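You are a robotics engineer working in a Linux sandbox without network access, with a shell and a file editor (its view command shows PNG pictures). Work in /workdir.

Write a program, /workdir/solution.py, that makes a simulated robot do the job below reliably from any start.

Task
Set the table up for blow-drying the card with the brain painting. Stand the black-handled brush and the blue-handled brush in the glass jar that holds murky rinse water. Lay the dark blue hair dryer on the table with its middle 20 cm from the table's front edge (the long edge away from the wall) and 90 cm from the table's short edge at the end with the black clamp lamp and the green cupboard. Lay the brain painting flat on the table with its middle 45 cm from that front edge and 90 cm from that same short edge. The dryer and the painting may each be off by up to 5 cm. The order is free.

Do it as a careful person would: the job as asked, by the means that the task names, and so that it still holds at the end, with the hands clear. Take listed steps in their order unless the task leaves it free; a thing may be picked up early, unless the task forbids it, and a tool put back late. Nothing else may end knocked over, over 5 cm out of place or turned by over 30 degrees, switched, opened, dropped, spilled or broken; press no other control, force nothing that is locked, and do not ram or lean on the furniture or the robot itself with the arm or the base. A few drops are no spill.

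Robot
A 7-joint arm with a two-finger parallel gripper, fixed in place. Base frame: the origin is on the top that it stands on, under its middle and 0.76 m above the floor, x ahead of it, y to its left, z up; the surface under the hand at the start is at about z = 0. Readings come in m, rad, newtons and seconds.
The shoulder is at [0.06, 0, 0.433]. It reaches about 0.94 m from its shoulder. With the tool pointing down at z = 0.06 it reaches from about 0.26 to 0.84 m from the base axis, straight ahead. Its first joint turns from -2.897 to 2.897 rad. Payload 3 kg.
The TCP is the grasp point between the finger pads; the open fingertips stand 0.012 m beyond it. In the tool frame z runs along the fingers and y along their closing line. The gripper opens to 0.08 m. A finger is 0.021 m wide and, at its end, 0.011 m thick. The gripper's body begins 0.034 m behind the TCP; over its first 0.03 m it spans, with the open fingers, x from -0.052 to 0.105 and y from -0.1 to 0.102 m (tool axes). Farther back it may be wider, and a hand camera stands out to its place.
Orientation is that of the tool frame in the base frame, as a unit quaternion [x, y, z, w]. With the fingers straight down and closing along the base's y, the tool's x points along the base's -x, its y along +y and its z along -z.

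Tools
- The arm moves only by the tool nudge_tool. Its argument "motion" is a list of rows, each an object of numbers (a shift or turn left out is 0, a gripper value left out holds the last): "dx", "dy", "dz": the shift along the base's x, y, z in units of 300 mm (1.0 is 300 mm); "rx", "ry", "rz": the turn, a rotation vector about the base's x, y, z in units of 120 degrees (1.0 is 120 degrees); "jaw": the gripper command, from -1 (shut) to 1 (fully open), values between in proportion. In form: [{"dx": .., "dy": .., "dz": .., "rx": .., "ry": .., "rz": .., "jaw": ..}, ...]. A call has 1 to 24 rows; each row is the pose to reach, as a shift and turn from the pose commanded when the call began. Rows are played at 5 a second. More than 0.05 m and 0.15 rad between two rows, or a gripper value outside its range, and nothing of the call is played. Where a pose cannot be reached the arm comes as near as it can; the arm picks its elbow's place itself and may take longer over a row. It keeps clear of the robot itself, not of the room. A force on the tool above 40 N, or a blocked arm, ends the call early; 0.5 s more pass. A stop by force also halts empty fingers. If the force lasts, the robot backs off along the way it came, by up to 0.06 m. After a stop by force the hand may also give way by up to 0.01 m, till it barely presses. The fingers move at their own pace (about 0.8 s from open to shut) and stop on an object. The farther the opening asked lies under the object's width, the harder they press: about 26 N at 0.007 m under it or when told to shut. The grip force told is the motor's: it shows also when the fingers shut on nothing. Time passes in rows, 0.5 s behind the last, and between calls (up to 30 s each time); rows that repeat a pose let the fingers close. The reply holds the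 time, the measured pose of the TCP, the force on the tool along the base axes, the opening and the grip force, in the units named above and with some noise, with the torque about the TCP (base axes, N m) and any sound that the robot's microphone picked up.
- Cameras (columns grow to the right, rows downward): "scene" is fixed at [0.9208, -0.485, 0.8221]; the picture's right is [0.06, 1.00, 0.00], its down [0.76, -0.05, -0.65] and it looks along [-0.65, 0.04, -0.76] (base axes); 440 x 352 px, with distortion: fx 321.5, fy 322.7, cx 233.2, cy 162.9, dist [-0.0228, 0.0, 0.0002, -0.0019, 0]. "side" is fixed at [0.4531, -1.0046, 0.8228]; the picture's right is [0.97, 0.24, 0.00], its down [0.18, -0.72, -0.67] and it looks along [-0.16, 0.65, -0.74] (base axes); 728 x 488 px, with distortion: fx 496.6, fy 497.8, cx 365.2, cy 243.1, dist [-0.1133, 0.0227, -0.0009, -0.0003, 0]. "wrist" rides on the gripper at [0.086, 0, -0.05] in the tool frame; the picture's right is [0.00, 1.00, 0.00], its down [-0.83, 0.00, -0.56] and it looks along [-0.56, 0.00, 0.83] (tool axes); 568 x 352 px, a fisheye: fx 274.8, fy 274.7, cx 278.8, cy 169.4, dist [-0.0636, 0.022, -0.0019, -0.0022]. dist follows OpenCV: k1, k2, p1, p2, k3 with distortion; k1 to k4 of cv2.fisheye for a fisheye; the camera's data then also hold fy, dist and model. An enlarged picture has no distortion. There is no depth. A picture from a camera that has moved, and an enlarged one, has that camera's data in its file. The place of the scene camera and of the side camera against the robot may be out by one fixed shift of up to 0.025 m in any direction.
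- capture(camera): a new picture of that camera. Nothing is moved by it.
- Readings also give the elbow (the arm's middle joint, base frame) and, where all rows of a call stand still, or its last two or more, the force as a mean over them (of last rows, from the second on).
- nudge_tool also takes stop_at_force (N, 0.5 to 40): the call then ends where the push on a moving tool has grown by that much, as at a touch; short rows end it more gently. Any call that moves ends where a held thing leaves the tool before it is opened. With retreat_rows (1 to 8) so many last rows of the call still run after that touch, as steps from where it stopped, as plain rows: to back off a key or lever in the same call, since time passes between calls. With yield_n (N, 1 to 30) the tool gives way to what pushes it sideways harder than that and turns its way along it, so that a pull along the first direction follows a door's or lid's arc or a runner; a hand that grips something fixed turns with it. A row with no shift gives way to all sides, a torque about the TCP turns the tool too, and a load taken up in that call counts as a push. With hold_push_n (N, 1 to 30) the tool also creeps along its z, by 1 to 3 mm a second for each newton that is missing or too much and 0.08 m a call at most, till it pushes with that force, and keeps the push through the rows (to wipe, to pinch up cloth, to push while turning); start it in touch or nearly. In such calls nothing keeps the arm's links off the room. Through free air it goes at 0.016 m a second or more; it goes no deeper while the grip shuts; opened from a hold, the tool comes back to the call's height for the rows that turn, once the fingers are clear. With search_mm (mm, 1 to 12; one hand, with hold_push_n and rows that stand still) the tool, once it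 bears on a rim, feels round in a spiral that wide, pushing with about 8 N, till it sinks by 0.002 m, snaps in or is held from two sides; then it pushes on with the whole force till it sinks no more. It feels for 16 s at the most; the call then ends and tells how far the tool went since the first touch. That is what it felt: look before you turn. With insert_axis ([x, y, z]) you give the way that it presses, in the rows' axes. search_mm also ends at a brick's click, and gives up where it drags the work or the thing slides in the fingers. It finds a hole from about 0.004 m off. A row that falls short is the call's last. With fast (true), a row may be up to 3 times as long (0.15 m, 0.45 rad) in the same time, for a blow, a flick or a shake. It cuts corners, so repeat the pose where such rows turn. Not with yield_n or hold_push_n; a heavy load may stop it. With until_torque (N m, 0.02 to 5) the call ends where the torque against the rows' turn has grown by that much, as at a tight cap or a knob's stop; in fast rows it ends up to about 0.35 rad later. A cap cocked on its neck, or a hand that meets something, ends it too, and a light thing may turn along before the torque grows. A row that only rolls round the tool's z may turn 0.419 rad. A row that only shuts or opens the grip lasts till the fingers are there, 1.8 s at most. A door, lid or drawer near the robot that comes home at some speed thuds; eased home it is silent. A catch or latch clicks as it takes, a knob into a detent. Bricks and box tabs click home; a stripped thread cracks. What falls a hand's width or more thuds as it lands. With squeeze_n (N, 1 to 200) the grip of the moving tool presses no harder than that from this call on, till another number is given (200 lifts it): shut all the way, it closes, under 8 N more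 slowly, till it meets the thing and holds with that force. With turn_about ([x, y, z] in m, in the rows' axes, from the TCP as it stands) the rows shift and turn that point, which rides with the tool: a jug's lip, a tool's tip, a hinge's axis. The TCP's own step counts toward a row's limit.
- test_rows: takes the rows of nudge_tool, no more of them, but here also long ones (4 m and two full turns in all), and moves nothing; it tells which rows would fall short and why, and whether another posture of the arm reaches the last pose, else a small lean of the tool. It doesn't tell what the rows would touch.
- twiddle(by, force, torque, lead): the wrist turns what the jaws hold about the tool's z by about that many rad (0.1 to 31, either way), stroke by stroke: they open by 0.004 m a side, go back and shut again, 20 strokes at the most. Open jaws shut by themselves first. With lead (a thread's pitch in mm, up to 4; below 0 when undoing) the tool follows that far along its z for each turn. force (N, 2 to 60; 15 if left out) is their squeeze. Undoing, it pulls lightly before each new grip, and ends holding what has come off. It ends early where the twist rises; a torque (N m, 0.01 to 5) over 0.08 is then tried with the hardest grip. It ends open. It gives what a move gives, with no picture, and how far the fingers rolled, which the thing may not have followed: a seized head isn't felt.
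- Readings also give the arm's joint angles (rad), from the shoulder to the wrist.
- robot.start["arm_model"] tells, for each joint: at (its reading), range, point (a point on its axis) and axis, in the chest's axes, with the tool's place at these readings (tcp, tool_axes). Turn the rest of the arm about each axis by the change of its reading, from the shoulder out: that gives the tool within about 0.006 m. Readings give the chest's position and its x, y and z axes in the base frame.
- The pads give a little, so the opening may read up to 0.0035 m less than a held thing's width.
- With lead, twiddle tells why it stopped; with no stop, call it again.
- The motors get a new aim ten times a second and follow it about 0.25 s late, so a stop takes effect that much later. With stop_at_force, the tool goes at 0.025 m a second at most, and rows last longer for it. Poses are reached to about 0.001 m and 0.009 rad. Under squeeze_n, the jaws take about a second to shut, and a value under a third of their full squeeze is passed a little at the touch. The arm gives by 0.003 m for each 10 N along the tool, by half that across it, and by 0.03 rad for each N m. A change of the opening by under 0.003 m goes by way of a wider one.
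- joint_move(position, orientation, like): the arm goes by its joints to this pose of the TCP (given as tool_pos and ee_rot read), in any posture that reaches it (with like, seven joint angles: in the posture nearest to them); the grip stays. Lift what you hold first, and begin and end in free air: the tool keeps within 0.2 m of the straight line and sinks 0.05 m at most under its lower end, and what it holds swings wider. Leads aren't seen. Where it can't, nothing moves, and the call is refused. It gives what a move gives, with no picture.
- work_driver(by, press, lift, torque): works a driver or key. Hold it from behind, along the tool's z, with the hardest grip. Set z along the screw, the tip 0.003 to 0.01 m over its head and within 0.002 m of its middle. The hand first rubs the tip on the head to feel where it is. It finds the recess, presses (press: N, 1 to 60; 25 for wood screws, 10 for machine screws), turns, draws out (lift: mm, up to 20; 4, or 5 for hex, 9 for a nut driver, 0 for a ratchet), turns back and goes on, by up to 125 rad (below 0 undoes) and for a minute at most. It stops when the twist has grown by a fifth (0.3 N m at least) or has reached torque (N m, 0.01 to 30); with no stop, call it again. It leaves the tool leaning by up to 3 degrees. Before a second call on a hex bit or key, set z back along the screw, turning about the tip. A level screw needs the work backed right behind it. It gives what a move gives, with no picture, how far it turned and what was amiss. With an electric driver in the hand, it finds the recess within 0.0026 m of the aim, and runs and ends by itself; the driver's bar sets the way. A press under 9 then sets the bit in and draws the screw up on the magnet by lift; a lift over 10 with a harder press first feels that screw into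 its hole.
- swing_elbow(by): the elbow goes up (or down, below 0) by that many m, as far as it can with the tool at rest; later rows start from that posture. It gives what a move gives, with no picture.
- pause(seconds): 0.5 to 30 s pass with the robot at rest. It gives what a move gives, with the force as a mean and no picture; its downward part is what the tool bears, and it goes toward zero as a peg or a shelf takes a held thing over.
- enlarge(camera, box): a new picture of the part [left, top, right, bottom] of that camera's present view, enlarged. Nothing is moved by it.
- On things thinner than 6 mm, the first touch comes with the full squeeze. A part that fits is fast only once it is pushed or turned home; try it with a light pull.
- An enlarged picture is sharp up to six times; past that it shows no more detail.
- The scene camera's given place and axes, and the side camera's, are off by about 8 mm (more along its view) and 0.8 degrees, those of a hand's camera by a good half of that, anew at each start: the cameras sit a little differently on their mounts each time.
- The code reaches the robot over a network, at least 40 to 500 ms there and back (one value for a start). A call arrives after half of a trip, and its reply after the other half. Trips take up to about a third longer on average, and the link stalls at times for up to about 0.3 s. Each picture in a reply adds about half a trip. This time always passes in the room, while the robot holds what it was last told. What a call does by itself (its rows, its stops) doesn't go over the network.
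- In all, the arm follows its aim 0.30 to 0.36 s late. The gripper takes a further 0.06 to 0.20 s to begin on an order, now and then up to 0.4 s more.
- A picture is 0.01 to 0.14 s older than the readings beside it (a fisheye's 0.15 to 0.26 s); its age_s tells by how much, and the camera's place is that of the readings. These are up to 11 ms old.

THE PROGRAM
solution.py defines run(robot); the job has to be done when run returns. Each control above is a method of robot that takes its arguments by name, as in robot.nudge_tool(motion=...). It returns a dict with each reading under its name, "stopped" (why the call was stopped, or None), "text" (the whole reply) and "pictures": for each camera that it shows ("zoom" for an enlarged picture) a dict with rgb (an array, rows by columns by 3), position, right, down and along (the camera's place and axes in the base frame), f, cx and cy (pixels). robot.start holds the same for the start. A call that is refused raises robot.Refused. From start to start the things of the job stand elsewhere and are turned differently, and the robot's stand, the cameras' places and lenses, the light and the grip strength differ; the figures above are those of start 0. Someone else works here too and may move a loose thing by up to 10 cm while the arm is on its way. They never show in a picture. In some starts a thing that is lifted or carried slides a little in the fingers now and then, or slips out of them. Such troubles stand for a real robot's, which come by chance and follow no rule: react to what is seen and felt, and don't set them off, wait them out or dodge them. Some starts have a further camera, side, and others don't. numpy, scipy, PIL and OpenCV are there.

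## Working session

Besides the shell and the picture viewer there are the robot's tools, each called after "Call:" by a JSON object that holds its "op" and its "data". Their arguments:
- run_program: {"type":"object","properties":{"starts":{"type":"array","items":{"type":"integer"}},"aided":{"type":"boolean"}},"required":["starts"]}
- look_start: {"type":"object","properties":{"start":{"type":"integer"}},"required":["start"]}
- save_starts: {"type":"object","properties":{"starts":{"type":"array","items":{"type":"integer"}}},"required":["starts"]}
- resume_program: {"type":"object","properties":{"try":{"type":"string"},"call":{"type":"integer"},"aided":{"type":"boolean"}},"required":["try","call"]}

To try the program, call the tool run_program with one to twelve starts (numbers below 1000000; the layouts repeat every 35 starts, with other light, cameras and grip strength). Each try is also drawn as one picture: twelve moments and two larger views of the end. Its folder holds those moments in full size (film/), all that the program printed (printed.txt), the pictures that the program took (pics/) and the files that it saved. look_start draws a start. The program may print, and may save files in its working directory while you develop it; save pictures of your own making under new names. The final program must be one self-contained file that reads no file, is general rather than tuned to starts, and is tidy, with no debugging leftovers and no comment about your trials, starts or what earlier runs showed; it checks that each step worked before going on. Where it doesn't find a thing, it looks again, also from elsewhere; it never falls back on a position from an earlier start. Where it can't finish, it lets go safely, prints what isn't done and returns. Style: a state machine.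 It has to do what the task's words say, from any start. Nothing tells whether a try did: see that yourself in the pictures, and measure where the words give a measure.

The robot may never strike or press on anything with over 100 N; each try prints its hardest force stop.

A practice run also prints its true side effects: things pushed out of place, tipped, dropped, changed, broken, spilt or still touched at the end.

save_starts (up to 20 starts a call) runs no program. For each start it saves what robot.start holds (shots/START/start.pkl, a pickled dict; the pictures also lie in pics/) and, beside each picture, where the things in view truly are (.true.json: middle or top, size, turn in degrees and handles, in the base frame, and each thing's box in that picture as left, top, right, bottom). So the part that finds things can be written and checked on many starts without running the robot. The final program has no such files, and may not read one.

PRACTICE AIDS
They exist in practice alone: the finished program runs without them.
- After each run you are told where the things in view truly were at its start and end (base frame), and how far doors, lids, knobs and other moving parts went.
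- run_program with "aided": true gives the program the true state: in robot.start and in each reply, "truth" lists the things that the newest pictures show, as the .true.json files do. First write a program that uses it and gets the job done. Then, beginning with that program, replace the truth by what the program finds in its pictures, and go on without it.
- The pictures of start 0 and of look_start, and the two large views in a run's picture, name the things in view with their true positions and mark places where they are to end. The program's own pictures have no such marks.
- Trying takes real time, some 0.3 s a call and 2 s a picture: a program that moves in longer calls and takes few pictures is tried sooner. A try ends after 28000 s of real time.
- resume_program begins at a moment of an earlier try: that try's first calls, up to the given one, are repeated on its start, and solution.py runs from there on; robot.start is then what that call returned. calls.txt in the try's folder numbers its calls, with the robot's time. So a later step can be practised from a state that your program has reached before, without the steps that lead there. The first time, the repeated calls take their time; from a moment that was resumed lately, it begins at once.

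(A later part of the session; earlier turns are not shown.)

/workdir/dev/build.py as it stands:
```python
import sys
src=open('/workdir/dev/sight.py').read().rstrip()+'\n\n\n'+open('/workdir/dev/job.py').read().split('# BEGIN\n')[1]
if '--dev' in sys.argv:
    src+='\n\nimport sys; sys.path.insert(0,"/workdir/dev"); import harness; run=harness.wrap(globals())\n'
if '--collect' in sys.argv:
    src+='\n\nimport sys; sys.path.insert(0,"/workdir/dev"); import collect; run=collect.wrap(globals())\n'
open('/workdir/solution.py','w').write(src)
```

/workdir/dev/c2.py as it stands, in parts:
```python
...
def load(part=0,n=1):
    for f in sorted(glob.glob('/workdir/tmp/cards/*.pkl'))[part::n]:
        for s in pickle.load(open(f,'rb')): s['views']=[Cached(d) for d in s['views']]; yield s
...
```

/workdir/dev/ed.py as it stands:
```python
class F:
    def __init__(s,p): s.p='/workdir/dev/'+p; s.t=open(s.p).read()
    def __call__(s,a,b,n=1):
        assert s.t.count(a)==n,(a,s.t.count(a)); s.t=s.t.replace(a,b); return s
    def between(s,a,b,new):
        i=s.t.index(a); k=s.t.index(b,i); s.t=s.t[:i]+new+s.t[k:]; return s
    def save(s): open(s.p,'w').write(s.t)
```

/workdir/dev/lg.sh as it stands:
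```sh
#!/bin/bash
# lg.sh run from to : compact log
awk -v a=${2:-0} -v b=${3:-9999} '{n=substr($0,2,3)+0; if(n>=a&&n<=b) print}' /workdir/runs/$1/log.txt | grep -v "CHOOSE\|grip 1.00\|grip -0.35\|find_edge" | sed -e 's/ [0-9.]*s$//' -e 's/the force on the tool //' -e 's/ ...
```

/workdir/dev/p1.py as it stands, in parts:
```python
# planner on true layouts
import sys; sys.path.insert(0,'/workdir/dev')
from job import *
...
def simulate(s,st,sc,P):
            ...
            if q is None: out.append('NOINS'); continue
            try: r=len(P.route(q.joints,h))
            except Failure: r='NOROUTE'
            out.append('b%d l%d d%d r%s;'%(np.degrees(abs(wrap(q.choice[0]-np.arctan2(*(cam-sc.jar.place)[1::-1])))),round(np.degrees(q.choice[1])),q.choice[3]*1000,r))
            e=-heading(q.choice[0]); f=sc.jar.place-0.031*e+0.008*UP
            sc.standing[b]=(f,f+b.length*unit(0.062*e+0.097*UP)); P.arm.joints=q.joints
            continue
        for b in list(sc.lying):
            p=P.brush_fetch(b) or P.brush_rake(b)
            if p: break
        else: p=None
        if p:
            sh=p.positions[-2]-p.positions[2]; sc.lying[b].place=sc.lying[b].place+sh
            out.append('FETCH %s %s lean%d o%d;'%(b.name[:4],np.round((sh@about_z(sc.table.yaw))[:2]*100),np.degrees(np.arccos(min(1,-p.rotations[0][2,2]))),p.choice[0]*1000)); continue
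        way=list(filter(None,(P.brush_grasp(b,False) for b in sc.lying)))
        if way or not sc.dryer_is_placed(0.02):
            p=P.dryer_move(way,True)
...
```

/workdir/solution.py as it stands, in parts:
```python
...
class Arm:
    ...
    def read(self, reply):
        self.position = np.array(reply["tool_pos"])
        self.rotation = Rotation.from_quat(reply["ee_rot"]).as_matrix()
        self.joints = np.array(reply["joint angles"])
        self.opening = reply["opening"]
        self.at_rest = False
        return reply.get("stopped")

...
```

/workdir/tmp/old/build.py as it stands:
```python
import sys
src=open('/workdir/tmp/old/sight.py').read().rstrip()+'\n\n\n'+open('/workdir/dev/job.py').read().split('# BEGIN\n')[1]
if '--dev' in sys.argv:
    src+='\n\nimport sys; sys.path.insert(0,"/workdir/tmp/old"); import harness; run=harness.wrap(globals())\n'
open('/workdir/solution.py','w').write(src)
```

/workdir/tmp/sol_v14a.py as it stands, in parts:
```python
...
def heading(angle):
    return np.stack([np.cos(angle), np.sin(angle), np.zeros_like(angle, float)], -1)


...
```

View /workdir/runs/064_start485/film.png

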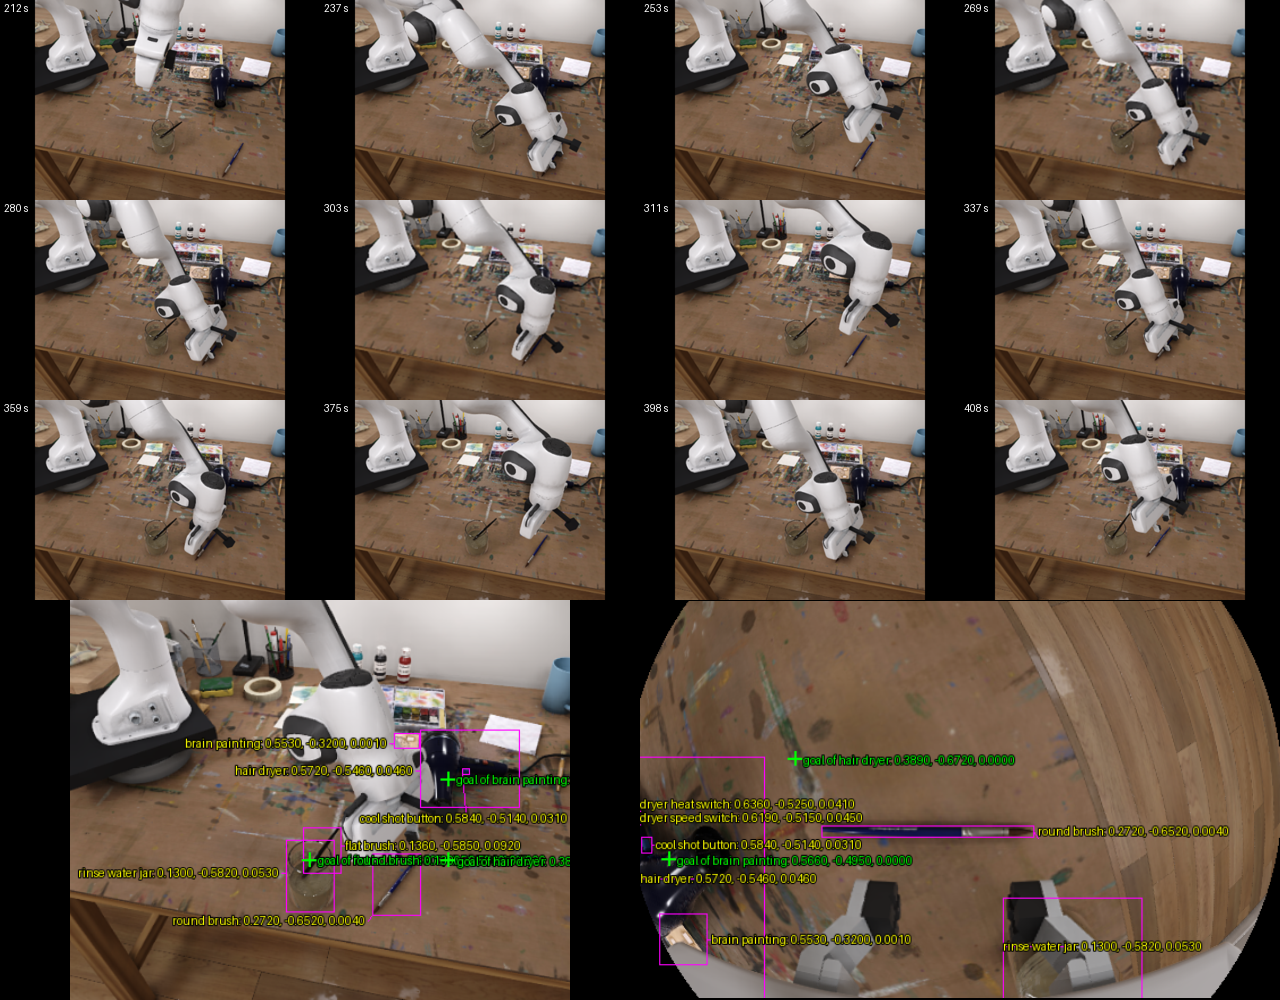

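```bash
cd /workdir/runs/064_start485; ls . pics | tr '\n' ' '; awk 'NR>106' calls.txt | awk '{printf "%s %s %s; ",$1,$2,substr($4,1,5)}'; cd ../063_start485;  awk 'NR>106' calls.txt | awk '{printf "%s %s %s; ",$1,$2,substr($4,1,5)}'; grep -l "passed its limit\|40 N" ../*/log.txt ../*/printed.txt
```

```text
.: calls.txt film film.png pics printed.txt solution.py  pics: 135_zoom.json 135_zoom.png 137_scene.json 137_scene.png 146_scene.json 146_scene.png 150_scene.json 150_scene.png 153_scene.json 153_scene.png 156_scene.json 156_scene.png 157_scene.json 157_scene.png 158_scene.json 158_scene.png 164_scene.json 164_scene.png 168_scene.json 168_scene.png 171_scene.json 171_scene.png 174_scene.json 174_scene.png 175_scene.json 175_scene.png 182_scene.json 182_scene.png 187_scene.json 187_scene.png 192_scene.json 192_scene.png 196_scene.json 196_scene.png 199_scene.json 199_scene.png 202_scene.json 202_scene.png 203_scene.json 203_scene.png 208_scene.json 208_scene.png 212_scene.json 212_scene.png 215_scene.json 215_scene.png 218_scene.json 218_scene.png 219_scene.json 219_scene.png 224_scene.json 224_scene.png 228_scene.json 228_scene.png 231_scene.json 231_scene.png 234_scene.json 234_scene.png 107 214.5 pause; 108 215.0 captu; 109 217.7 joint; 110 220.3 joint; 111 222.8 joint; 112 224.3 joint; 113 226.4 nudge; 114 232.7 nudge; 115 236.7 nudge; 116 237.2 captu; 117 238.9 pause; 118 240.8 nudge; 119 242.7 nudge; 120 243.2 captu; 121 244.9 pause; 122 246.9 nudge; 123 247.4 captu; 124 249.1 pause; 125 252.4 nudge; 126 252.9 captu; 127 253.7 captu; 128 254.6 captu; 129 256.3 joint; 130 258.1 nudge; 131 264.4 nudge; 132 268.8 nudge; 133 269.2 captu; 134 270.9 pause; 135 272.6 nudge; 136 274.8 nudge; 137 275.3 captu; 138 277.0 pause; 139 279.2 nudge; 140 279.7 captu; 141 281.4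 pause; 142 284.7 nudge; 143 285.2 captu; 144 285.9 captu; 145 288.7 joint; 146 290.2 joint; 147 291.9 nudge; 148 298.2 nudge; 149 302.5 nudge; 150 303.0 captu; 151 304.7 pause; 152 306.5 nudge; 153 308.2 nudge; 154 310.8 nudge; 155 311.2 captu; 156 314.1 joint; 157 315.8 nudge; 158 322.1 nudge; 159 326.3 nudge; 160 326.8 captu; 161 328.5 pause; 162 330.2 nudge; 163 332.4 nudge; 164 332.8 captu; 165 334.7 pause; 166 336.8 nudge; 167 337.4 captu; 168 339.1 pause; 169 342.4 nudge; 170 343.0 captu; 171 343.6 captu; 172 346.3 joint; 173 348.0 nudge; 174 354.3 nudge; 175 358.8 nudge; 176 359.4 captu; 177 361.1 pause; 178 362.8 nudge; 179 365.0 nudge; 180 365.4 captu; 181 367.2 pause; 182 369.3 nudge; 183 369.8 captu; 184 371.5 pause; 185 374.8 nudge; 186 375.3 captu; 187 376.1 captu; 188 378.6 joint; 189 380.3 nudge; 190 386.6 nudge; 191 390.7 nudge; 192 391.2 captu; 193 392.9 pause; 194 394.7 nudge; 195 397.2 nudge; 196 397.7 captu; 197 399.4 pause; 198 402.0 nudge; 199 402.5 captu; 200 404.2 pause; 201 407.4 nudge; 202 407.9 captu; 107 214.5 pause; 108 215.0 captu; 109 217.8 joint; 110 220.3 joint; 111 222.8 joint; 112 224.3 joint; 113 226.5 nudge; 114 232.7 nudge; 115 236.7 nudge; 116 237.2 captu; 117 241.6 nudge; 118 242.1 captu; 119 243.8 pause; 120 245.6 nudge; 121 248.1 nudge; 122 248.6 captu; 123 249.3 captu; 124 250.1 captu; 125 250.9 captu; 126 252.8 joint; 127 254.6 nudge; 128 260.8 nudge; 129 264.9 nudge; 130 265.4 captu; 131 269.8 nudge; 132 270.2 captu; 133 272.0 pause; 134 274.0 nudge; 135 277.1 nudge; 136 277.6 captu; 137 278.3 captu; 138 280.8 joint; 139 282.5 nudge; 140 288.8 nudge; 141 293.0 nudge; 142 293.4 captu; 143 295.2 nudge; 144 297.8 nudge; 145 298.2 captu; ../007_start7/log.txt
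../011_start0/log.txt
../014_start23/log.txt
../015_start37/log.txt
../031_start57/log.txt
../031_start81/log.txt
../044_start20/log.txt
../044_start388/log.txt
../045_start5/log.txt
../014_start23/printed.txt
../015_start37/printed.txt
../040_start409/printed.txt
../063_start485/printed.txt
../064_start485/printed.txt
```

```bash
cd /workdir/dev; python3 - <<'E'
from ed import F
F('job.py')('middle + 0.018 * heading(beyond)','middle + 0.014 * heading(beyond)').save()
E
awk 'length>120{print FILENAME": "FNR}' job.py sight.py; python3 build.py; cp ../solution.py ../tmp/sol_v14a.py; time ((python3 p1.py $(seq 0 17) > ../tmp/pa.txt) & python3 p1.py $(seq 18 34) > ../tmp/pb.txt; wait); cat ../tmp/pa.txt ../tmp/pb.txt | cut -c1-200; python3 build.py --dev
```

```text
0 blue f1 t10 s0 e45 b132 l15 d18 r3; FETCH blac [ 0. -9.] lean0 o16; RISE blac f0 t10 s0 e45 b117 l15 d18 r3; dry h15 t-15 lean15 up5; card q3=0.5 9s
1 blue f0 t10 s0 e45 b123 l15 d18 r3; blac f1 t10 s0 e45 b123 l15 d18 r3; dry h15 t-81 lean15 up5; card q3=0.5 9s
2 blue f1 t10 s0 e45 b97 l5 d18 r3; blac f1 t10 s0 e45 b97 l5 d18 r3; dry h-15 t63 lean0 up5; card q3=0.6 6s
3 blue f1 t10 s0 e56 b130 l15 d18 r3; blac f0 t10 s0 e45 b130 l15 d18 r3; dry h-60 t106 lean23 up5; card q3=0.5 8s
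4 blue f0 t10 s0 e45 b125 l15 d18 r3; blac f0 t10 s0 e45 b125 l15 d18 r3; dry h15 t-133 lean11 up5; card q3=0.5 5s
5 blac f1 t10 s0 e45 b121 l15 d18 r3; FETCH blue [-12.  -4.] lean19 o16; blue f1 t0 s0 e45 b121 l5 d18 r3; dry h15 t-124 lean11 up5; card q3=0.5 8s
6 RISE blue f1 t10 s0 e45 b131 l15 d18 r2; RISE blac f0 t10 s0 e45 b108 l15 d18 r3; dry h0 t-11 lean15 up5; card q3=0.5 8s
7 blue f1 t10 s0 e45 b95 l5 d18 r3; blac f1 t10 s0 e45 b95 l5 d18 r3; dry h15 t1 lean23 up5; card q3=0.5 5s
8 blue f0 t10 s0 e70 b104 l5 d35 r3; blac f0 t10 s0 e45 b119 l15 d18 r3; dry h0 t2 lean15 up5; card q3=0.5 6s
9 RISE blue f0 t10 s0 e45 b128 l15 d18 r3; RISE blac f1 t10 s0 e45 b128 l15 d18 r3; dry h15 t-48 lean15 up5; card q3=0.6 6s
10 blue f1 t10 s0 e45 b128 l15 d18 r3; RISE blac f0 t10 s0 e45 b128 l15 d18 r3; dry h-15 t151 lean0 up5; card q3=0.5 6s
11 blue f0 t10 s0 e45 b124 l15 d18 r3; blac f0 t10 s0 e45 b124 l15 d18 r3; dry h-30 t130 lean8 up5; card q3=0.5 6s
12 blue f1 t10 s0 e45 b126 l15 d18 r3; blac f1 t10 s0 e45 b126 l15 d18 r3; dry h-30 t32 lean14 up5; card q3=0.5 7s
13 blue f0 t10 s0 e45 b136 l15 d18 r3; blac f0 t10 s0 e45 b136 l15 d18 r3; dry h15 t-72 lean15 up5; card q3=0.6 7s
14 blue f1 t10 s0 e45 b124 l15 d18 r3; RISE blac f1 t10 s0 e70 b124 l15 d18 r3; DRAG h93 t0 lean0 up0; dry h15 t-78 lean8 up5; card q3=0.5 17s
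15 blue f1 t10 s0 e45 b127 l15 d18 r3; blac f1 t10 s0 e45 b127 l15 d18 r3; dry h15 t-45 lean8 up5; card q3=0.5 7s
16 blue f0 t10 s0 e45 b112 l5 d18 r3; blac f1 t10 s0 e45 b112 l5 d18 r3; dry h15 t-4 lean15 up5; card q3=0.4 8s
17 blue f1 t10 s0 e45 b135 l15 d18 r3; blac f0 t10 s0 e45 b120 l15 d18 r3; dry h15 t3 lean23 up5; card q3=0.5 6s
18 blue f0 t18 s0 e36 b136 l15 d18 r3; blac f1 t10 s0 e45 b121 l15 d18 r3; dry h-15 t58 lean15 up5; card q3=0.5 6s
19 blue f0 t10 s0 e45 b125 l15 d18 r3; blac f1 t10 s0 e45 b110 l5 d18 r3; dry h-15 t151 lean8 up5; card q3=0.6 7s
20 blue f0 t10 s0 e45 b133 l15 d18 r3; blac f0 t10 s0 e45 b133 l15 d18 r3; DRAG h7 t0 lean34 up0; dry h0 t-6 lean14 up5; card q3=0.5 21s
21 RISE blue f1 t10 s0 e45 b127 l15 d18 r5; blac f0 t10 s0 e45 b127 l15 d18 r3; dry h-15 t73 lean11 up5; card q3=0.4 6s
22 RISE blac f0 t10 s0 e45 b116 l15 d18 r3; FETCH blue [-6.  6.] lean0 o16; blue f1 t10 s0 e45 b131 l15 d18 r3; dry h0 t2 lean15 up5; card q3=0.5 10s
23 blac f0 t10 s0 e45 b121 l15 d18 r3; FETCH blue [2. 5.] lean9 o16; RISE blue f1 t10 s0 e45 b148 l15 d35 r3; dry h-90 t81 lean34 up5; card q3=0.5 12s
24 blue f1 t10 s0 e45 b96 l5 d18 r5; RISE blac f1 t10 s0 e45 b96 l5 d18 r3; dry h-60 t114 lean23 up5; card q3=0.5 5s
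25 blue f0 t18 s0 e36 b127 l15 d18 r3; RISE blac f1 t10 s0 e45 b127 l15 d18 r3; dry h15 t-80 lean0 up5; card q3=0.5 5s
26 blue f1 t10 s0 e45 b128 l15 d18 r3; RISE blac f0 t10 s0 e45 b128 l15 d18 r3; dry h-15 t32 lean15 up5; card q3=0.4 7s
27 blue f1 t10 s0 e45 b130 l15 d18 r3; blac f1 t10 s0 e45 b130 l15 d18 r3; dry h15 t-76 lean0 up5; card q3=0.5 5s
28 blue f0 t10 s0 e45 b134 l15 d18 r3; blac f1 t10 s0 e45 b120 l15 d35 r3; dry h15 t-71 lean0 up5; card q3=0.5 5s
29 blue f0 t10 s0 e45 b131 l15 d18 r3; RISE blac f0 t10 s0 e45 b131 l15 d18 r3; dry h-30 t54 lean8 up5; card q3=0.5 5s
30 blac f1 t10 s0 e45 b137 l15 d18 r3; FETCH blue [-9.  9.] lean30 o40; blue f1 t10 s0 e45 b137 l15 d18 r3; dry h0 t-11 lean15 up5; card q3=0.5 10s
31 blac f1 t10 s0 e45 b110 l15 d18 r3; FETCH blue [-9.  2.] lean20 o40; blue f0 t10 s0 e45 b95 l5 d18 r3; dry h-15 t58 lean15 up5; card q3=0.5 15s
32 blue f1 t10 s0 e45 b132 l15 d18 r3; blac f0 t10 s0 e45 b132 l15 d18 r3; dry h15 t-12 lean15 up5; card q3=0.5 7s
33 blue f1 t10 s0 e45 b91 l5 d18 r3; RISE blac f0 t10 s0 e45 b106 l5 d18 r3; dry h15 t-33 lean14 up5; card q3=0.5 6s
34 RISE blue f0 t10 s0 e45 b120 l15 d18 r3; blac f0 t10 s0 e45 b120 l15 d18 r3; dry h0 t-9 lean15 up5; card q3=0.5 7s
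real	2m21.817s
user	4m19.074s
sys	0m7.150s
```

```bash
cd /workdir/dev; mkdir -p ../tmp/old && cp ../tmp/job_v14a.py ../tmp/old/job.py && sed -e "s#sys.path.insert(0,'/workdir/dev')#sys.path[:0]=['/workdir/tmp/old','/workdir/dev']#" -e 's/ or P.brush_rake(b)//' p1.py > ../tmp/old/p1.py && (cd ../tmp/old; python3 p1.py 14 20 23 27 | cut -c1-200)
```

```text
14 blue f1 t10 s0 e45 b124 l15 d18 r3; RISE blac f1 t10 s0 e70 b124 l15 d18 r3; dry h15 t-78 lean0 up5; card q3=0.5 9s
20 blue f0 t10 s0 e45 b133 l15 d18 r3; blac f0 t10 s0 e45 b133 l15 d18 r3; dry h15 t8 lean34 up5; card q3=0.5 8s
23 blac f0 t10 s0 e45 b121 l15 d18 r3; FETCH blue [2. 5.] lean9 o2000; RISE blue f1 t10 s0 e45 b148 l15 d35 r3; dry h-90 t81 lean34 up5; card q3=0.5 7s
27 blue f1 t10 s0 e45 b130 l15 d18 r3; blac f1 t10 s0 e45 b130 l15 d18 r3; dry h15 t-76 lean12 up5; card q3=0.5 3s
```

Call:
{"op": "run_program", "data": {"starts": [730,731,700,723,705,714], "aided": true}}

```text
start 730: the program ran to its end; ended at 529 s after 325 calls; force stops 0; side effects: none; picture: runs/065_start730/film.png
truly, at the start (base frame, m): flat brush middle [0.349, -0.446, 0.004], turned -96.0 degrees; rinse water jar middle [0.154, -0.592, 0.053], turned -98.0 degrees; round brush middle [0.323, -0.776, 0.004], turned -161.0 degrees; hair dryer middle [0.572, -0.546, 0.046], turned 47.0 degrees; work table front strip top [0.265, -0.654, 0.0], turned -45.0 degrees; brain painting middle [0.553, -0.32, 0.001]; paint-stained table middle top [0.439, -0.368, 0.0], turned -45.0 degrees; black lamp head middle [0.442, -0.039, 0.422], turned to -0.0 degrees (shut -25.0, open 40.0); white lamp head middle [0.846, -0.311, 0.442], turned to -0.0 degrees (shut -25.0, open 40.0); bottle cap middle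 [0.781, -0.067, 0.099], turned -44.0 degrees; bottle cap middle [0.728, -0.014, 0.099], turned -30.0 degrees; bottle cap middle [0.675, 0.039, 0.099], turned -30.0 degrees; turquoise paint pan middle [0.648, -0.202, 0.008], turned -43.0 degrees; grey paint pan middle [0.612, -0.168, 0.008], turned -43.0 degrees; lime green paint pan middle [0.666, -0.219, 0.008], turned -43.0 degrees; red oxide paint bottle middle [0.781, -0.067, 0.052], turned -44.0 degrees
truly, at the end (base frame, m): flat brush middle [0.164, -0.606, 0.086], turned 120.0 degrees; rinse water jar middle [0.154, -0.592, 0.053], turned -98.0 degrees; round brush middle [0.159, -0.616, 0.085], turned 134.0 degrees; hair dryer middle [0.396, -0.677, 0.046], turned 36.0 degrees; work table front strip top [0.265, -0.654, 0.0], turned -45.0 degrees; brain painting middle [0.572, -0.483, 0.001]; paint-stained table middle top [0.439, -0.368, 0.0], turned -45.0 degrees; cool shot button middle [0.413, -0.648, 0.031], slid to -0.0 (shut 0.0, open 0.004); dryer filter lid middle [0.444, -0.553, 0.047], turned to -0.0 degrees (shut 0.0, open 110.0); dryer speed switch middle [0.447, -0.656, 0.045], slid to -0.0 (shut 0.0, open 0.016); dryer heat switch middle [0.462, -0.669, 0.041], slid to 0.016 (shut 0.0, open 0.016)
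truly, parts that move: black lamp head turns from -25 (shut) to 40 (open) degrees: -0 at the start, -0 to -0 on the way, -0 at the end; white lamp head turns from -25 (shut) to 40 (open) degrees: -0 at the start, -0 to -0 on the way, -0 at the end; cool shot button slides from 0 (shut) to 4 (open) mm: -0 at the start, -0 to -0 on the way, -0 at the end; dryer speed switch slides from 0 (shut) to 16 (open) mm: -0 at the start, -0 to -0 on the way, -0 at the end; dryer filter lid turns from 0 (shut) to 110 (open) degrees: -0 at the start, -0 to -0 on the way, -0 at the end; dryer heat switch slides from 0 (shut) to 16 (open) mm: 16 at the start, 16 to 16 on the way, 16 at the end
Done.

start 731: the program ran to its end; ended at 601 s after 324 calls; force stops 0; side effects: none; picture: runs/065_start731/film.png
truly, at the start (base frame, m): flat brush middle [0.281, -0.43, 0.004], turned -163.0 degrees; rinse water jar middle [0.073, -0.337, 0.053], turned -86.0 degrees; round brush middle [0.385, -0.725, 0.004], turned 31.0 degrees; hair dryer middle [0.606, -0.546, 0.046], turned -37.0 degrees; work table front strip top [0.265, -0.654, 0.0], turned -45.0 degrees; brain painting middle [0.553, -0.32, 0.001]; paint-stained table middle top [0.438, -0.368, 0.0], turned -45.0 degrees
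truly, at the end (base frame, m): flat brush middle [0.053, -0.321, 0.096], turned -42.0 degrees; rinse water jar middle [0.073, -0.337, 0.053], turned -86.0 degrees; round brush middle [0.063, -0.335, 0.076], turned -6.0 degrees; hair dryer middle [0.393, -0.675, 0.046], turned 22.0 degrees; work table front strip top [0.265, -0.654, 0.0], turned -45.0 degrees; brain painting middle [0.57, -0.492, 0.001]; paint-stained table middle top [0.438, -0.368, 0.0], turned -45.0 degrees
truly, parts that move: black lamp head turns from -25 (shut) to 40 (open) degrees: -0 at the start, -0 to -0 on the way, -0 at the end; dryer speed switch slides from 0 (shut) to 16 (open) mm: -0 at the start, -0 to -0 on the way, -0 at the end; dryer heat switch slides from 0 (shut) to 16 (open) mm: 16 at the start, 16 to 16 on the way, 16 at the end; cool shot button slides from 0 (shut) to 4 (open) mm: -0 at the start, -0 to -0 on the way, -0 at the end; dryer filter lid turns from 0 (shut) to 110 (open) degrees: -0 at the start, -0 to -0 on the way, -0 at the end; white lamp head turns from -25 (shut) to 40 (open) degrees: -0 at the start, -0 to -0 on the way, -0 at the end
Done.

start 700: the program ran to its end; ended at 774 s after 376 calls; force stops 0; side effects: none; picture: runs/065_start700/film.png
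truly, at the start (base frame, m): flat brush middle [0.368, -0.551, 0.004], turned -45.0 degrees; rinse water jar middle [0.14, -0.452, 0.053], turned -116.0 degrees; round brush middle [0.256, -0.674, 0.004], turned 161.0 degrees; hair dryer middle [0.492, -0.438, 0.046], turned 66.0 degrees; work table front strip top [0.265, -0.654, 0.0], turned -45.0 degrees; brain painting middle [0.553, -0.32, 0.001]; dryer filter lid middle [0.472, -0.306, 0.047], turned to -0.0 degrees (shut 0.0, open 110.0); cool shot button middle [0.493, -0.404, 0.031], slid to -0.0 (shut 0.0, open 0.004); black lamp head middle [0.442, -0.039, 0.422], turned to -0.0 degrees (shut -25.0, open 40.0); lamp black paint pan middle [0.588, -0.195, 0.008], turned -43.0 degrees; burnt sienna paint pan middle [0.57, -0.178, 0.008], turned -43.0 degrees; sap green paint pan middle [0.552, -0.161, 0.008], turned -43.0 degrees; viridian paint pan middle [0.623, -0.228, 0.008], turned -43.0 degrees; speckled paint box middle [0.561, -0.165, 0.009], turned -43.0 degrees; violet paint pan middle [0.534, -0.144, 0.008], turned -43.0 degrees; olive green paint pan middle [0.641, -0.244, 0.008], turned -43.0 degrees
truly, at the end (base frame, m): flat brush middle [0.125, -0.432, 0.097], turned -28.0 degrees; rinse water jar middle [0.14, -0.452, 0.053], turned -116.0 degrees; round brush middle [0.122, -0.44, 0.085], turned -39.0 degrees; hair dryer middle [0.395, -0.677, 0.046], turned 52.0 degrees; work table front strip top [0.265, -0.654, 0.0], turned -45.0 degrees; brain painting middle [0.57, -0.495, 0.001]; paint-stained table middle top [0.439, -0.368, 0.0], turned -45.0 degrees; dryer filter lid middle [0.407, -0.544, 0.047], turned to -0.0 degrees (shut 0.0, open 110.0); cool shot button middle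 [0.404, -0.644, 0.031], slid to -0.0 (shut 0.0, open 0.004); dryer speed switch middle [0.438, -0.642, 0.045], slid to -0.0 (shut 0.0, open 0.016)
truly, parts that move: dryer filter lid turns from 0 (shut) to 110 (open) degrees: -0 at the start, -0 to -0 on the way, -0 at the end; cool shot button slides from 0 (shut) to 4 (open) mm: -0 at the start, -0 to -0 on the way, -0 at the end; black lamp head turns from -25 (shut) to 40 (open) degrees: -0 at the start, -0 to -0 on the way, -0 at the end; dryer speed switch slides from 0 (shut) to 16 (open) mm: -0 at the start, -0 to -0 on the way, -0 at the end; dryer heat switch slides from 0 (shut) to 16 (open) mm: 16 at the start, 16 to 16 on the way, 16 at the end; white lamp head turns from -25 (shut) to 40 (open) degrees: -0 at the start, -0 to -0 on the way, -0 at the end
Done.

start 723: the program ran to its end; ended at 526 s after 326 calls; force stops 0; side effects: none; picture: runs/065_start723/film.png
truly, at the start (base frame, m): flat brush middle [0.368, -0.551, 0.004], turned -45.0 degrees; rinse water jar middle [0.091, -0.547, 0.053], turned 175.0 degrees; round brush middle [0.222, -0.583, 0.004], turned 56.0 degrees; hair dryer middle [0.641, -0.521, 0.046], turned -135.0 degrees; work table front strip top [0.265, -0.654, 0.0], turned -45.0 degrees; brain painting middle [0.553, -0.32, 0.001]; paint-stained table middle top [0.439, -0.368, 0.0], turned -45.0 degrees; black lamp head middle [0.442, -0.039, 0.422], turned to -0.0 degrees (shut -25.0, open 40.0)
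truly, at the end (base frame, m): flat brush middle [0.075, -0.544, 0.086], turned -5.0 degrees; rinse water jar middle [0.091, -0.547, 0.053], turned 175.0 degrees; round brush middle [0.077, -0.553, 0.078], turned -11.0 degrees; hair dryer middle [0.386, -0.675, 0.046], turned -54.0 degrees; work table front strip top [0.265, -0.654, 0.0], turned -45.0 degrees; brain painting middle [0.569, -0.48, 0.001]; paint-stained table middle top [0.439, -0.368, 0.0], turned -45.0 degrees; dryer speed switch middle [0.408, -0.727, 0.045], slid to -0.0 (shut 0.0, open 0.016); dryer heat switch middle [0.394, -0.742, 0.041], slid to 0.016 (shut 0.0, open 0.016); cool shot button middle [0.415, -0.693, 0.031], slid to -0.0 (shut 0.0, open 0.004)
truly, parts that move: black lamp head turns from -25 (shut) to 40 (open) degrees: -0 at the start, -0 to -0 on the way, -0 at the end; cool shot button slides from 0 (shut) to 4 (open) mm: -0 at the start, -0 to -0 on the way, -0 at the end; dryer filter lid turns from 0 (shut) to 110 (open) degrees: -0 at the start, -0 to -0 on the way, -0 at the end; dryer heat switch slides from 0 (shut) to 16 (open) mm: 16 at the start, 16 to 16 on the way, 16 at the end; dryer speed switch slides from 0 (shut) to 16 (open) mm: -0 at the start, -0 to -0 on the way, -0 at the end; white lamp head turns from -25 (shut) to 40 (open) degrees: -0 at the start, -0 to -0 on the way, -0 at the end
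Done.

start 705: the program ran to its end; ended at 1016 s after 502 calls; force stops 0; side effects: none; picture: runs/065_start705/film.png
truly, at the start (base frame, m): flat brush middle [0.308, -0.404, 0.004], turned 180.0 degrees; rinse water jar middle [-0.001, -0.356, 0.053], turned -135.0 degrees; round brush middle [0.446, -0.72, 0.004], turned 95.0 degrees; hair dryer middle [0.578, -0.512, 0.047], turned 176.0 degrees; work table front strip top [0.265, -0.654, 0.0], turned -45.0 degrees; brain painting middle [0.553, -0.32, 0.001]; paint-stained table middle top [0.439, -0.368, 0.0], turned -45.0 degrees
truly, at the end (base frame, m): flat brush middle [0.01, -0.344, 0.086], turned -134.0 degrees; rinse water jar middle [-0.001, -0.356, 0.053], turned -135.0 degrees; round brush middle [0.012, -0.354, 0.077], turned -131.0 degrees; hair dryer middle [0.396, -0.679, 0.047], turned 22.0 degrees; work table front strip top [0.265, -0.654, 0.0], turned -45.0 degrees; brain painting middle [0.569, -0.488, 0.001]; paint-stained table middle top [0.439, -0.368, 0.0], turned -45.0 degrees
truly, parts that move: dryer filter lid turns from 0 (shut) to 110 (open) degrees: -0 at the start, -0 to -0 on the way, -0 at the end; dryer speed switch slides from 0 (shut) to 16 (open) mm: -0 at the start, -0 to -0 on the way, -0 at the end; dryer heat switch slides from 0 (shut) to 16 (open) mm: 16 at the start, 16 to 16 on the way, 16 at the end; white lamp head turns from -25 (shut) to 40 (open) degrees: -0 at the start, -0 to -0 on the way, -0 at the end; cool shot button slides from 0 (shut) to 4 (open) mm: -0 at the start, -0 to -0 on the way, -0 at the end; black lamp head turns from -25 (shut) to 40 (open) degrees: -0 at the start, -0 to -0 on the way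, -0 at the end
GRASP_BRUSH: a motion ended early (stopped in row 9: the held thing left the tool; the commanded pose is now the measured one)
Done.

start 714: the program ran to its end; ended at 517 s after 259 calls; force stops 1, the hardest at 40 N; side effects: none; picture: runs/065_start714/film.png
truly, at the start (base frame, m): flat brush middle [0.333, -0.412, 0.004], turned -26.0 degrees; rinse water jar middle [0.176, -0.474, 0.053], turned 6.0 degrees; round brush middle [0.217, -0.643, 0.004], turned 75.0 degrees; hair dryer middle [0.595, -0.534, 0.046], turned 129.0 degrees; work table front strip top [0.265, -0.654, 0.0], turned -45.0 degrees; brain painting middle [0.553, -0.32, 0.001]; paint-stained table middle top [0.439, -0.368, 0.0], turned -45.0 degrees; dryer filter lid middle [0.469, -0.492, 0.047], turned to -0.0 degrees (shut 0.0, open 110.0)
truly, at the end (base frame, m): flat brush middle [0.201, -0.466, 0.097], turned -132.0 degrees; rinse water jar middle [0.176, -0.474, 0.053], turned 6.0 degrees; round brush middle [0.183, -0.468, 0.075], turned -148.0 degrees; hair dryer middle [0.394, -0.675, 0.046], turned 54.0 degrees; work table front strip top [0.265, -0.654, 0.0], turned -45.0 degrees; brain painting middle [0.569, -0.491, 0.001]; paint-stained table middle top [0.439, -0.368, 0.0], turned -45.0 degrees; dryer filter lid middle [0.403, -0.542, 0.047], turned to -0.0 degrees (shut 0.0, open 110.0); cool shot button middle [0.403, -0.642, 0.031], slid to -0.0 (shut 0.0, open 0.004); dryer speed switch middle [0.437, -0.639, 0.045], slid to -0.0 (shut 0.0, open 0.016); dryer heat switch middle [0.455, -0.647, 0.041], slid to 0.016 (shut 0.0, open 0.016)
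truly, parts that move: dryer filter lid turns from 0 (shut) to 110 (open) degrees: -0 at the start, -0 to -0 on the way, -0 at the end; dryer speed switch slides from 0 (shut) to 16 (open) mm: -0 at the start, -0 to -0 on the way, -0 at the end; cool shot button slides from 0 (shut) to 4 (open) mm: -0 at the start, -0 to -0 on the way, -0 at the end; dryer heat switch slides from 0 (shut) to 16 (open) mm: 16 at the start, 16 to 16 on the way, 16 at the end; black lamp head turns from -25 (shut) to 40 (open) degrees: -0 at the start, -0 to -0 on the way, -0 at the end; white lamp head turns from -25 (shut) to 40 (open) degrees: -0 at the start, -0 to -0 on the way, -0 at the end
Done.
```

```bash
cd /workdir/dev; grep -n "passed its\|limit" ../runs/065_start714/log.txt; ./lg.sh 065_start714 60 260 | grep -v "jar \|standing\|held" | cut -c1-130; for s in 730 731 700 723 705; do echo == $s; ./lg.sh 065_start$s 50 600 | grep "FETCH\|GRASP\|PRINT\|SURVEY\|SHOW\|NONE$\|brush" | sed -e 's/^\[ *\([0-9]*\) *[0-9]*\]/\1/' -e 's/ err.*//' -e 's/\[.*//' | tr '\n' ';' ; echo; done
```

```text
35:[117   233]    stop: row 16: the force on the tool passed its limit at 4 [0.3101, -0.3997, 0.012] [0.1, -0.6, 0.8]
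[ 60 100] dryer 2 0.76 err [-1 3 -1]
[ 72 121] brush blue- 5 0.90 err [-1 0 0]
[ 72 121] brush black 5 0.72 err [-1 1 0]
[ 72 121] GRASP_BRUSH blue [1. 0.175 0. 0.045]
[ 75 135] brush blue- 1 0.91 err [0 0 0]
[ 79 151] stop: row 16: changed by as much as [0.2069, -0.6824, 0.0136] [0.6, 0.2, 0.3]
[ 80 153] grip -1.00 -> 0.0051
[ 81 156] AIM_BRUSH blue 
[ 88 169] STAND_BRUSH blue 
[107 207] GRASP_BRUSH black [0. 0. 0. 0.07]
[113 217] brush black 1 0.65 err [1 1 0]
[117 233] stop: row 16: passed its limit at 4 [0.3101, -0.3997, 0.012] [0.1, -0.6, 0.8]
[118 235] grip -1.00 -> 0.0062
[119 238] AIM_BRUSH black 
[127 253] STAND_BRUSH black 
[146 292] GRASP_DRYER [12 39]
[150 303] dryer 1 0.60 err [ 0 -1 -1]
[153 316] grip -1.00 -> 0.0634
[154 320] LAY_DRYER 
[158 333] stop: row 7: changed by as much as [0.317, -0.6563, 0.0474] [0.7, -0.5, -0.8]
[160 337] SURVEY 
[185 373] dryer 10 0.63 err [ 0 3 -2]
[185 373] card 10 0.68 err [-2 2]
[190 385] dryer 2 0.79 err [ 2 4 -2]
[202 406] SLIDE_CARD [0.08]
[205 415] card 1 0.69 err [-2 -2]
[209 430] stop: row 15: changed by as much as [0.5522, -0.3247, 0.0135] [-0.9, -0.2, 0.5]
[214 441] card 1 0.82 err [-2 -2]
[214 441] SURVEY 
[242 485] dryer 10 0.61 err [ 2 2 -3]
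[242 485] card 10 0.85 err [2 4]
[247 496] dryer 2 0.79 err [ 2 4 -2]
[259 516] PRINT Done.
[259 516] END real
== 730
71 brush blue- 5 0.84;71 brush black 5 0.67;71 GRASP_BRUSH black ;74 brush black 1 0.72;108 FETCH_BRUSH blue ;111 brush blue- 1 0.76;166 brush blue- 5 0.67;166 GRASP_BRUSH blue ;172 brush blue- 1 0.67;206 GRASP_DRYER ;220 SURVEY ;282 SURVEY ;325 PRINT Done.;
== 731
71 brush blue- 5 0.73;71 brush black 5 0.75;71 GRASP_BRUSH black ;75 brush black 1 0.73;109 FETCH_BRUSH blue ;114 brush blue- 1 0.67;165 brush blue- 5 0.63;165 brush black 5 0.29 NONE ;165 GRASP_BRUSH blue ;169 brush blue- 1 0.66;201 GRASP_DRYER ;222 SURVEY ;279 SURVEY ;324 PRINT Done.;
== 700
71 brush blue- 5 0.87;71 brush black 5 0.71;71 GRASP_BRUSH blue ;75 brush blue- 1 0.89;108 FETCH_BRUSH black ;111 brush black 1 0.67;163 brush black 5 0.77;163 GRASP_BRUSH black ;166 brush black 1 0.76;200 GRASP_DRYER ;214 SURVEY ;257 GRASP_DRYER ;271 SURVEY ;332 SURVEY ;376 PRINT Done.;
== 723
71 brush blue- 5 0.82;71 brush black 5 0.73;71 GRASP_BRUSH black ;74 brush black 1 0.63;105 FETCH_BRUSH blue ;108 brush blue- 1 0.86;164 brush blue- 5 0.79;164 GRASP_BRUSH blue ;167 brush blue- 1 0.95;200 GRASP_DRYER ;219 SURVEY ;282 SURVEY ;326 PRINT Done.;
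== 705
73 brush blue- 5 0.88;73 brush black 5 0.75;73 FETCH_BRUSH black ;76 brush black 1 0.71;129 brush blue- 5 0.82;129 brush black 5 0.71;129 GRASP_BRUSH black ;133 brush black 1 0.72;166 GRASP_DRYER ;181 SURVEY ;223 brush blue- 5 0.85;223 FETCH_BRUSH blue ;228 brush blue- 1 0.93;282 brush blue- 5 0.82;282 GRASP_BRUSH blue ;287 brush blue- 1 0.90;293 PRINT GRASP_BRUSH: a motion ended early (stopped in row 9: the held thing left the tool; the commanded pose is now the measured one);297 SURVEY ;343 brush blue- 5 0.76;343 GRASP_BRUSH blue ;347 brush blue- 1 0.93;385 GRASP_DRYER ;400 SURVEY ;459 SURVEY ;502 PRINT Done.;
```

```bash
cd /workdir/dev; cat > u5.py <<'E'
import pickle,glob,collections
from job import *
C=collections.Counter(); H=collections.Counter(); Z=collections.defaultdict(list)
for f in sorted(glob.glob('/workdir/runs/*/rec.pkl')):
    d=pickle.load(open(f,'rb'))
    for i,c in enumerate(d['calls']):
        r=c.get('rep',{})
        if c['name']!='nudge_tool' or 'ee_rot' not in r: continue
        t=round(np.degrees(np.arccos(min(1,-Rotation.from_quat(r['ee_rot']).as_matrix()[2,2])))/5)*5
        hard='its limit' in (r.get('stopped') or ''); m=c['kw']['motion']
        td=c['kw'].get('stop_at_force')==3 and r['tool_pos'][2]<0.02
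        if td: C[c['tag'],t]+=1; H[c['tag'],t]+=hard; Z[c['tag'],t].append(r['tool_pos'][2])
        if hard: print(f.split('/')[-2],i+1,c['tag'],'tilt',t,'step mm %.1f'%(m[0].get('dz',0)*300),{k:v for k,v in c['kw'].items() if k!='motion'},r['tool_pos'],r['stopped'][:18],r['opening'])
for k in sorted(C): print(k,C[k],H[k],np.percentile(Z[k],[0,50,100]).round(4))
E
python3 u5.py
```

```text
011_start0 99 GRASP_BRUSH tilt 20 step mm -1.9 {'stop_at_force': 3} [0.3153, -0.4998, 0.0147] stopped in row 7:  0.0262
014_start23 107 FETCH_BRUSH tilt 10 step mm 0.1 {} [0.2497, -0.6122, 0.0138] stopped in row 8:  0.0065
015_start37 109 FETCH_BRUSH tilt 10 step mm -0.0 {'hold_push_n': 3} [0.4395, 0.2534, 0.0136] stopped in row 2:  0.0065
065_start714 117 GRASP_BRUSH tilt 0 step mm -1.0 {'stop_at_force': 3} [0.3101, -0.3997, 0.012] stopped in row 16: 0.0264
('FETCH_BRUSH', 0) 26 0 [0.0119 0.0121 0.0129]
('FETCH_BRUSH', 10) 25 0 [0.0136 0.0138 0.0158]
('FETCH_BRUSH', 15) 49 0 [0.0155 0.0172 0.0184]
('FETCH_BRUSH', 20) 28 0 [0.0147 0.0168 0.0181]
('FETCH_BRUSH', 25) 1 0 [0.0152 0.0152 0.0152]
('GRASP_BRUSH', 0) 6 1 [0.0119 0.0122 0.0124]
('GRASP_BRUSH', 10) 145 0 [0.0135 0.0137 0.0185]
('GRASP_BRUSH', 20) 4 1 [0.0146 0.0147 0.0147]
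('SLIDE_CARD', 0) 68 0 [0.013  0.0133 0.0136]
('SLIDE_CARD', 35) 1 0 [0.017 0.017 0.017]
```

```bash
cd /workdir/dev; python3 build.py; cd ..; awk 'length>120{print FILENAME": "FNR}' solution.py; wc -l solution.py; python3 - <<'E'
import ast,re,collections
src=open('/workdir/solution.py').read(); t=ast.parse(src)
names=collections.Counter(re.findall(r'[A-Za-z_]\w*',src))
defs=[n.name for n in ast.walk(t) if isinstance(n,(ast.FunctionDef,ast.ClassDef))]+[x.id for n in t.body if isinstance(n,ast.Assign) for x in ast.walk(n) if isinstance(x,ast.Name) and isinstance(x.ctx,ast.Store)]
print('once:',[d for d in defs if names[d]<2])
for f in ast.walk(t):
    if isinstance(f,ast.FunctionDef):
        st={x.id for x in ast.walk(f) if isinstance(x,ast.Name) and isinstance(x.ctx,ast.Store)}|{a.arg for a in f.args.args}
        ld={x.id for x in ast.walk(f) if isinstance(x,ast.Name) and isinstance(x.ctx,ast.Load)}
        u=st-ld-{'_','self'}
        if u: print(f.name,u)
print([l for l in src.split('\n') if '#' in l or 'open(' in l or 'truth' in l])
E
grep -n "def brush_draws" -A62 solution.py
```

```text
1627 solution.py
once: ['find_table', 'choose', 'fetch_brush', 'grasp_brush', 'aim_brush', 'show_brush', 'stand_brush', 'grasp_dryer', 'lay_dryer', 'slide_card', 'recover']
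[]
1019:    def brush_draws(self, brush, ways):
1020-        """The best shifts of a lying brush to where it can be grasped, clear of the cord, and their costs."""
1021-        scene, seen = self.scene, self.scene.lying[brush]
1022-        way, distance = combinations(ways, (0.05, 0.09, 0.13, 0.17))
1023-        shifts = distance[:, None] * heading(seen.yaw + way)
1024-        swept = placed(brush_shape(brush, 0.01), seen.place + np.linspace(0, shifts, 6, axis=1), about_z(seen.yaw))
1025-        room = gap(swept, np.vstack([scene.obstacles(), scene.flat_spheres(but=brush)]))
1026-        slack = gap(swept, scene.cord)
1027-        across = scene.table.local(swept[..., :3])[..., 1]
1028-        from_edge = across.min(2)
1029-        free = ((room[:, 1:].min(1) > np.minimum(0.0, room[:, 0])) & (slack[:, -1] > 0.01)
1030-                & (from_edge[:, -1] > np.minimum(0.03, from_edge[:, 0] - 0.005)) & (across[:, -1].max(1) < 0.55))
1031-        grips = seen.place + (brush.butt + 0.045) * heading(seen.yaw) + shifts
1032-        free &= self.can_pinch(grips, tool(seen.yaw)) | self.can_pinch(grips, tool(seen.yaw, flip=1))
1033-        reach = np.linalg.norm(swept[:, -1, 0, :3] - self.kinematics.pivots[0], axis=1)
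1034-        costs = (6 * distance + 30 * (reach - 0.84).clip(0) + ramp(slack[:, -1], 0.03, 0.01)
1035-                 + 3 * ramp(slack[:, 1:], 0.005, 0.0).mean(1) * np.abs(np.sin(way)) + ramp(from_edge[:, -1], 0.03, 0.0))
1036-        best = np.flatnonzero(free)[np.argsort(costs[free])[:10]]
1037-        return costs[best], shifts[best]
1038-
1039-    def brush_fetch(self, brush):
1040-        """Pinch the brush and draw it along the table: by the thick of its handle, unless the cord may lie on that."""
1041-        seen = self.scene.lying[brush]
1042-        draw_costs, draws = self.brush_draws(brush, CIRCLE[::2])
1043-        if not len(draws):
1044-            return None
1045-        draw, flip, tilt, along = combinations(range(len(draws)), (0, 1), np.radians([0, -10, 10, -20, 20, -35, 35]),
1046-                                               (0.0, -0.015, 0.03, -0.045, brush.butt + 0.04, brush.butt + 0.02))
1047-        rotations = tool(seen.yaw, tilt, flip)
1048-        grasps = pinching(seen.place + along[:, None] * heading(seen.yaw), rotations, FETCH_OPENING)
1049-        costs = (draw_costs[draw.astype(int)] + 2 * np.abs(tilt) + 15 * np.abs(along)
1050-                 + 1.5 * (along < FERRULE[0]) * self.scene.touches_cord(brush))
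1051-        return self.table_path(costs, looking_over(grasps, rotations), grasps, draws[draw.astype(int)], rotations,
1052-                               FETCH_OPENING)
1053-
1054-    def brush_rake(self, brush):
1055-        """Set the leaning fingertips down beyond a brush that lies across the edge of the reach, and draw it in."""
1056-        seen = self.scene.lying[brush]
1057-        draw_costs, draws = self.brush_draws(brush, np.radians([70, 90, 110, -70, -90, -110]))
1058-        if not len(draws):
1059-            return None
1060-        draw, flip, tilt = combinations(range(len(draws)), (0, 1), np.radians([10, 15, 20, 25, 30, 35]))
1061-        shifts = draws[draw.astype(int)]
1062-        beyond = seen.yaw - np.copysign(np.pi / 2, shifts @ heading(seen.yaw + np.pi / 2))
1063-        rotations = tool(beyond, tilt, flip)
1064-        middle = seen.place + (brush.butt + brush.tip) / 2 * heading(seen.yaw)
1065-        starts = pinching(middle + 0.014 * heading(beyond), rotations, RAKE_OPENING)
1066-        costs = draw_costs[draw.astype(int)] + 3 * tilt + np.abs(unit(shifts) @ heading(seen.yaw))
1067-        return self.table_path(costs, starts + 0.18 * UP, starts, shifts, rotations, RAKE_OPENING)
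1068-
1069-    def table_path(self, costs, lookouts, starts, shifts, rotations, opening):
1070-        """From a lookout down to the table, along it and up."""
1071-        track = np.linspace(starts, starts + shifts, 4)
1072-        return self.best_path(np.full((1, len(costs)), opening), costs + self.snagging(starts, rotations, opening),
1073-                              [lookouts, starts + 0.13 * UP, *track, track[-1] + 0.13 * UP], [rotations] * 7,
1074-                              max(opening, BRUSH_OPENING), self.scene.obstacles())
1075-
1076-    def insertion(self, hold, jar, camera):
1077-        """Down over the jar, into it and away, with the held brush side-on to the scene camera and in its sight."""
1078-        scene = self.scene
1079-        yaw, lean, aside, depth = choices = combinations(
1080-            CIRCLE, np.radians([15, 5, 25]), (0.0, -0.013, 0.013), (0.018, 0.035, 0.05))
1081-        rotations = tool(yaw, np.arcsin(hold.direction[2]) + lean - np.pi / 2, hold.direction[0] > 0)
```

```bash
cd /workdir; cp solution.py tmp/sol_v14.py; cp dev/job.py tmp/job_v14.py; cp dev/sight.py tmp/sight_v14.py; md5sum solution.py; tail -8 solution.py
```

```text
66893b05ba7facb31d90483fb415a84a  solution.py

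def run(robot):
    job = Job(robot)
    state = State.FIND_TABLE
    while state is not State.FINISH:
        state = job.step(state)
    remaining = job.scene.remaining(LAST_TOLERANCE)
    print("Not done: " + "; ".join(remaining) if remaining else "Done.")
```

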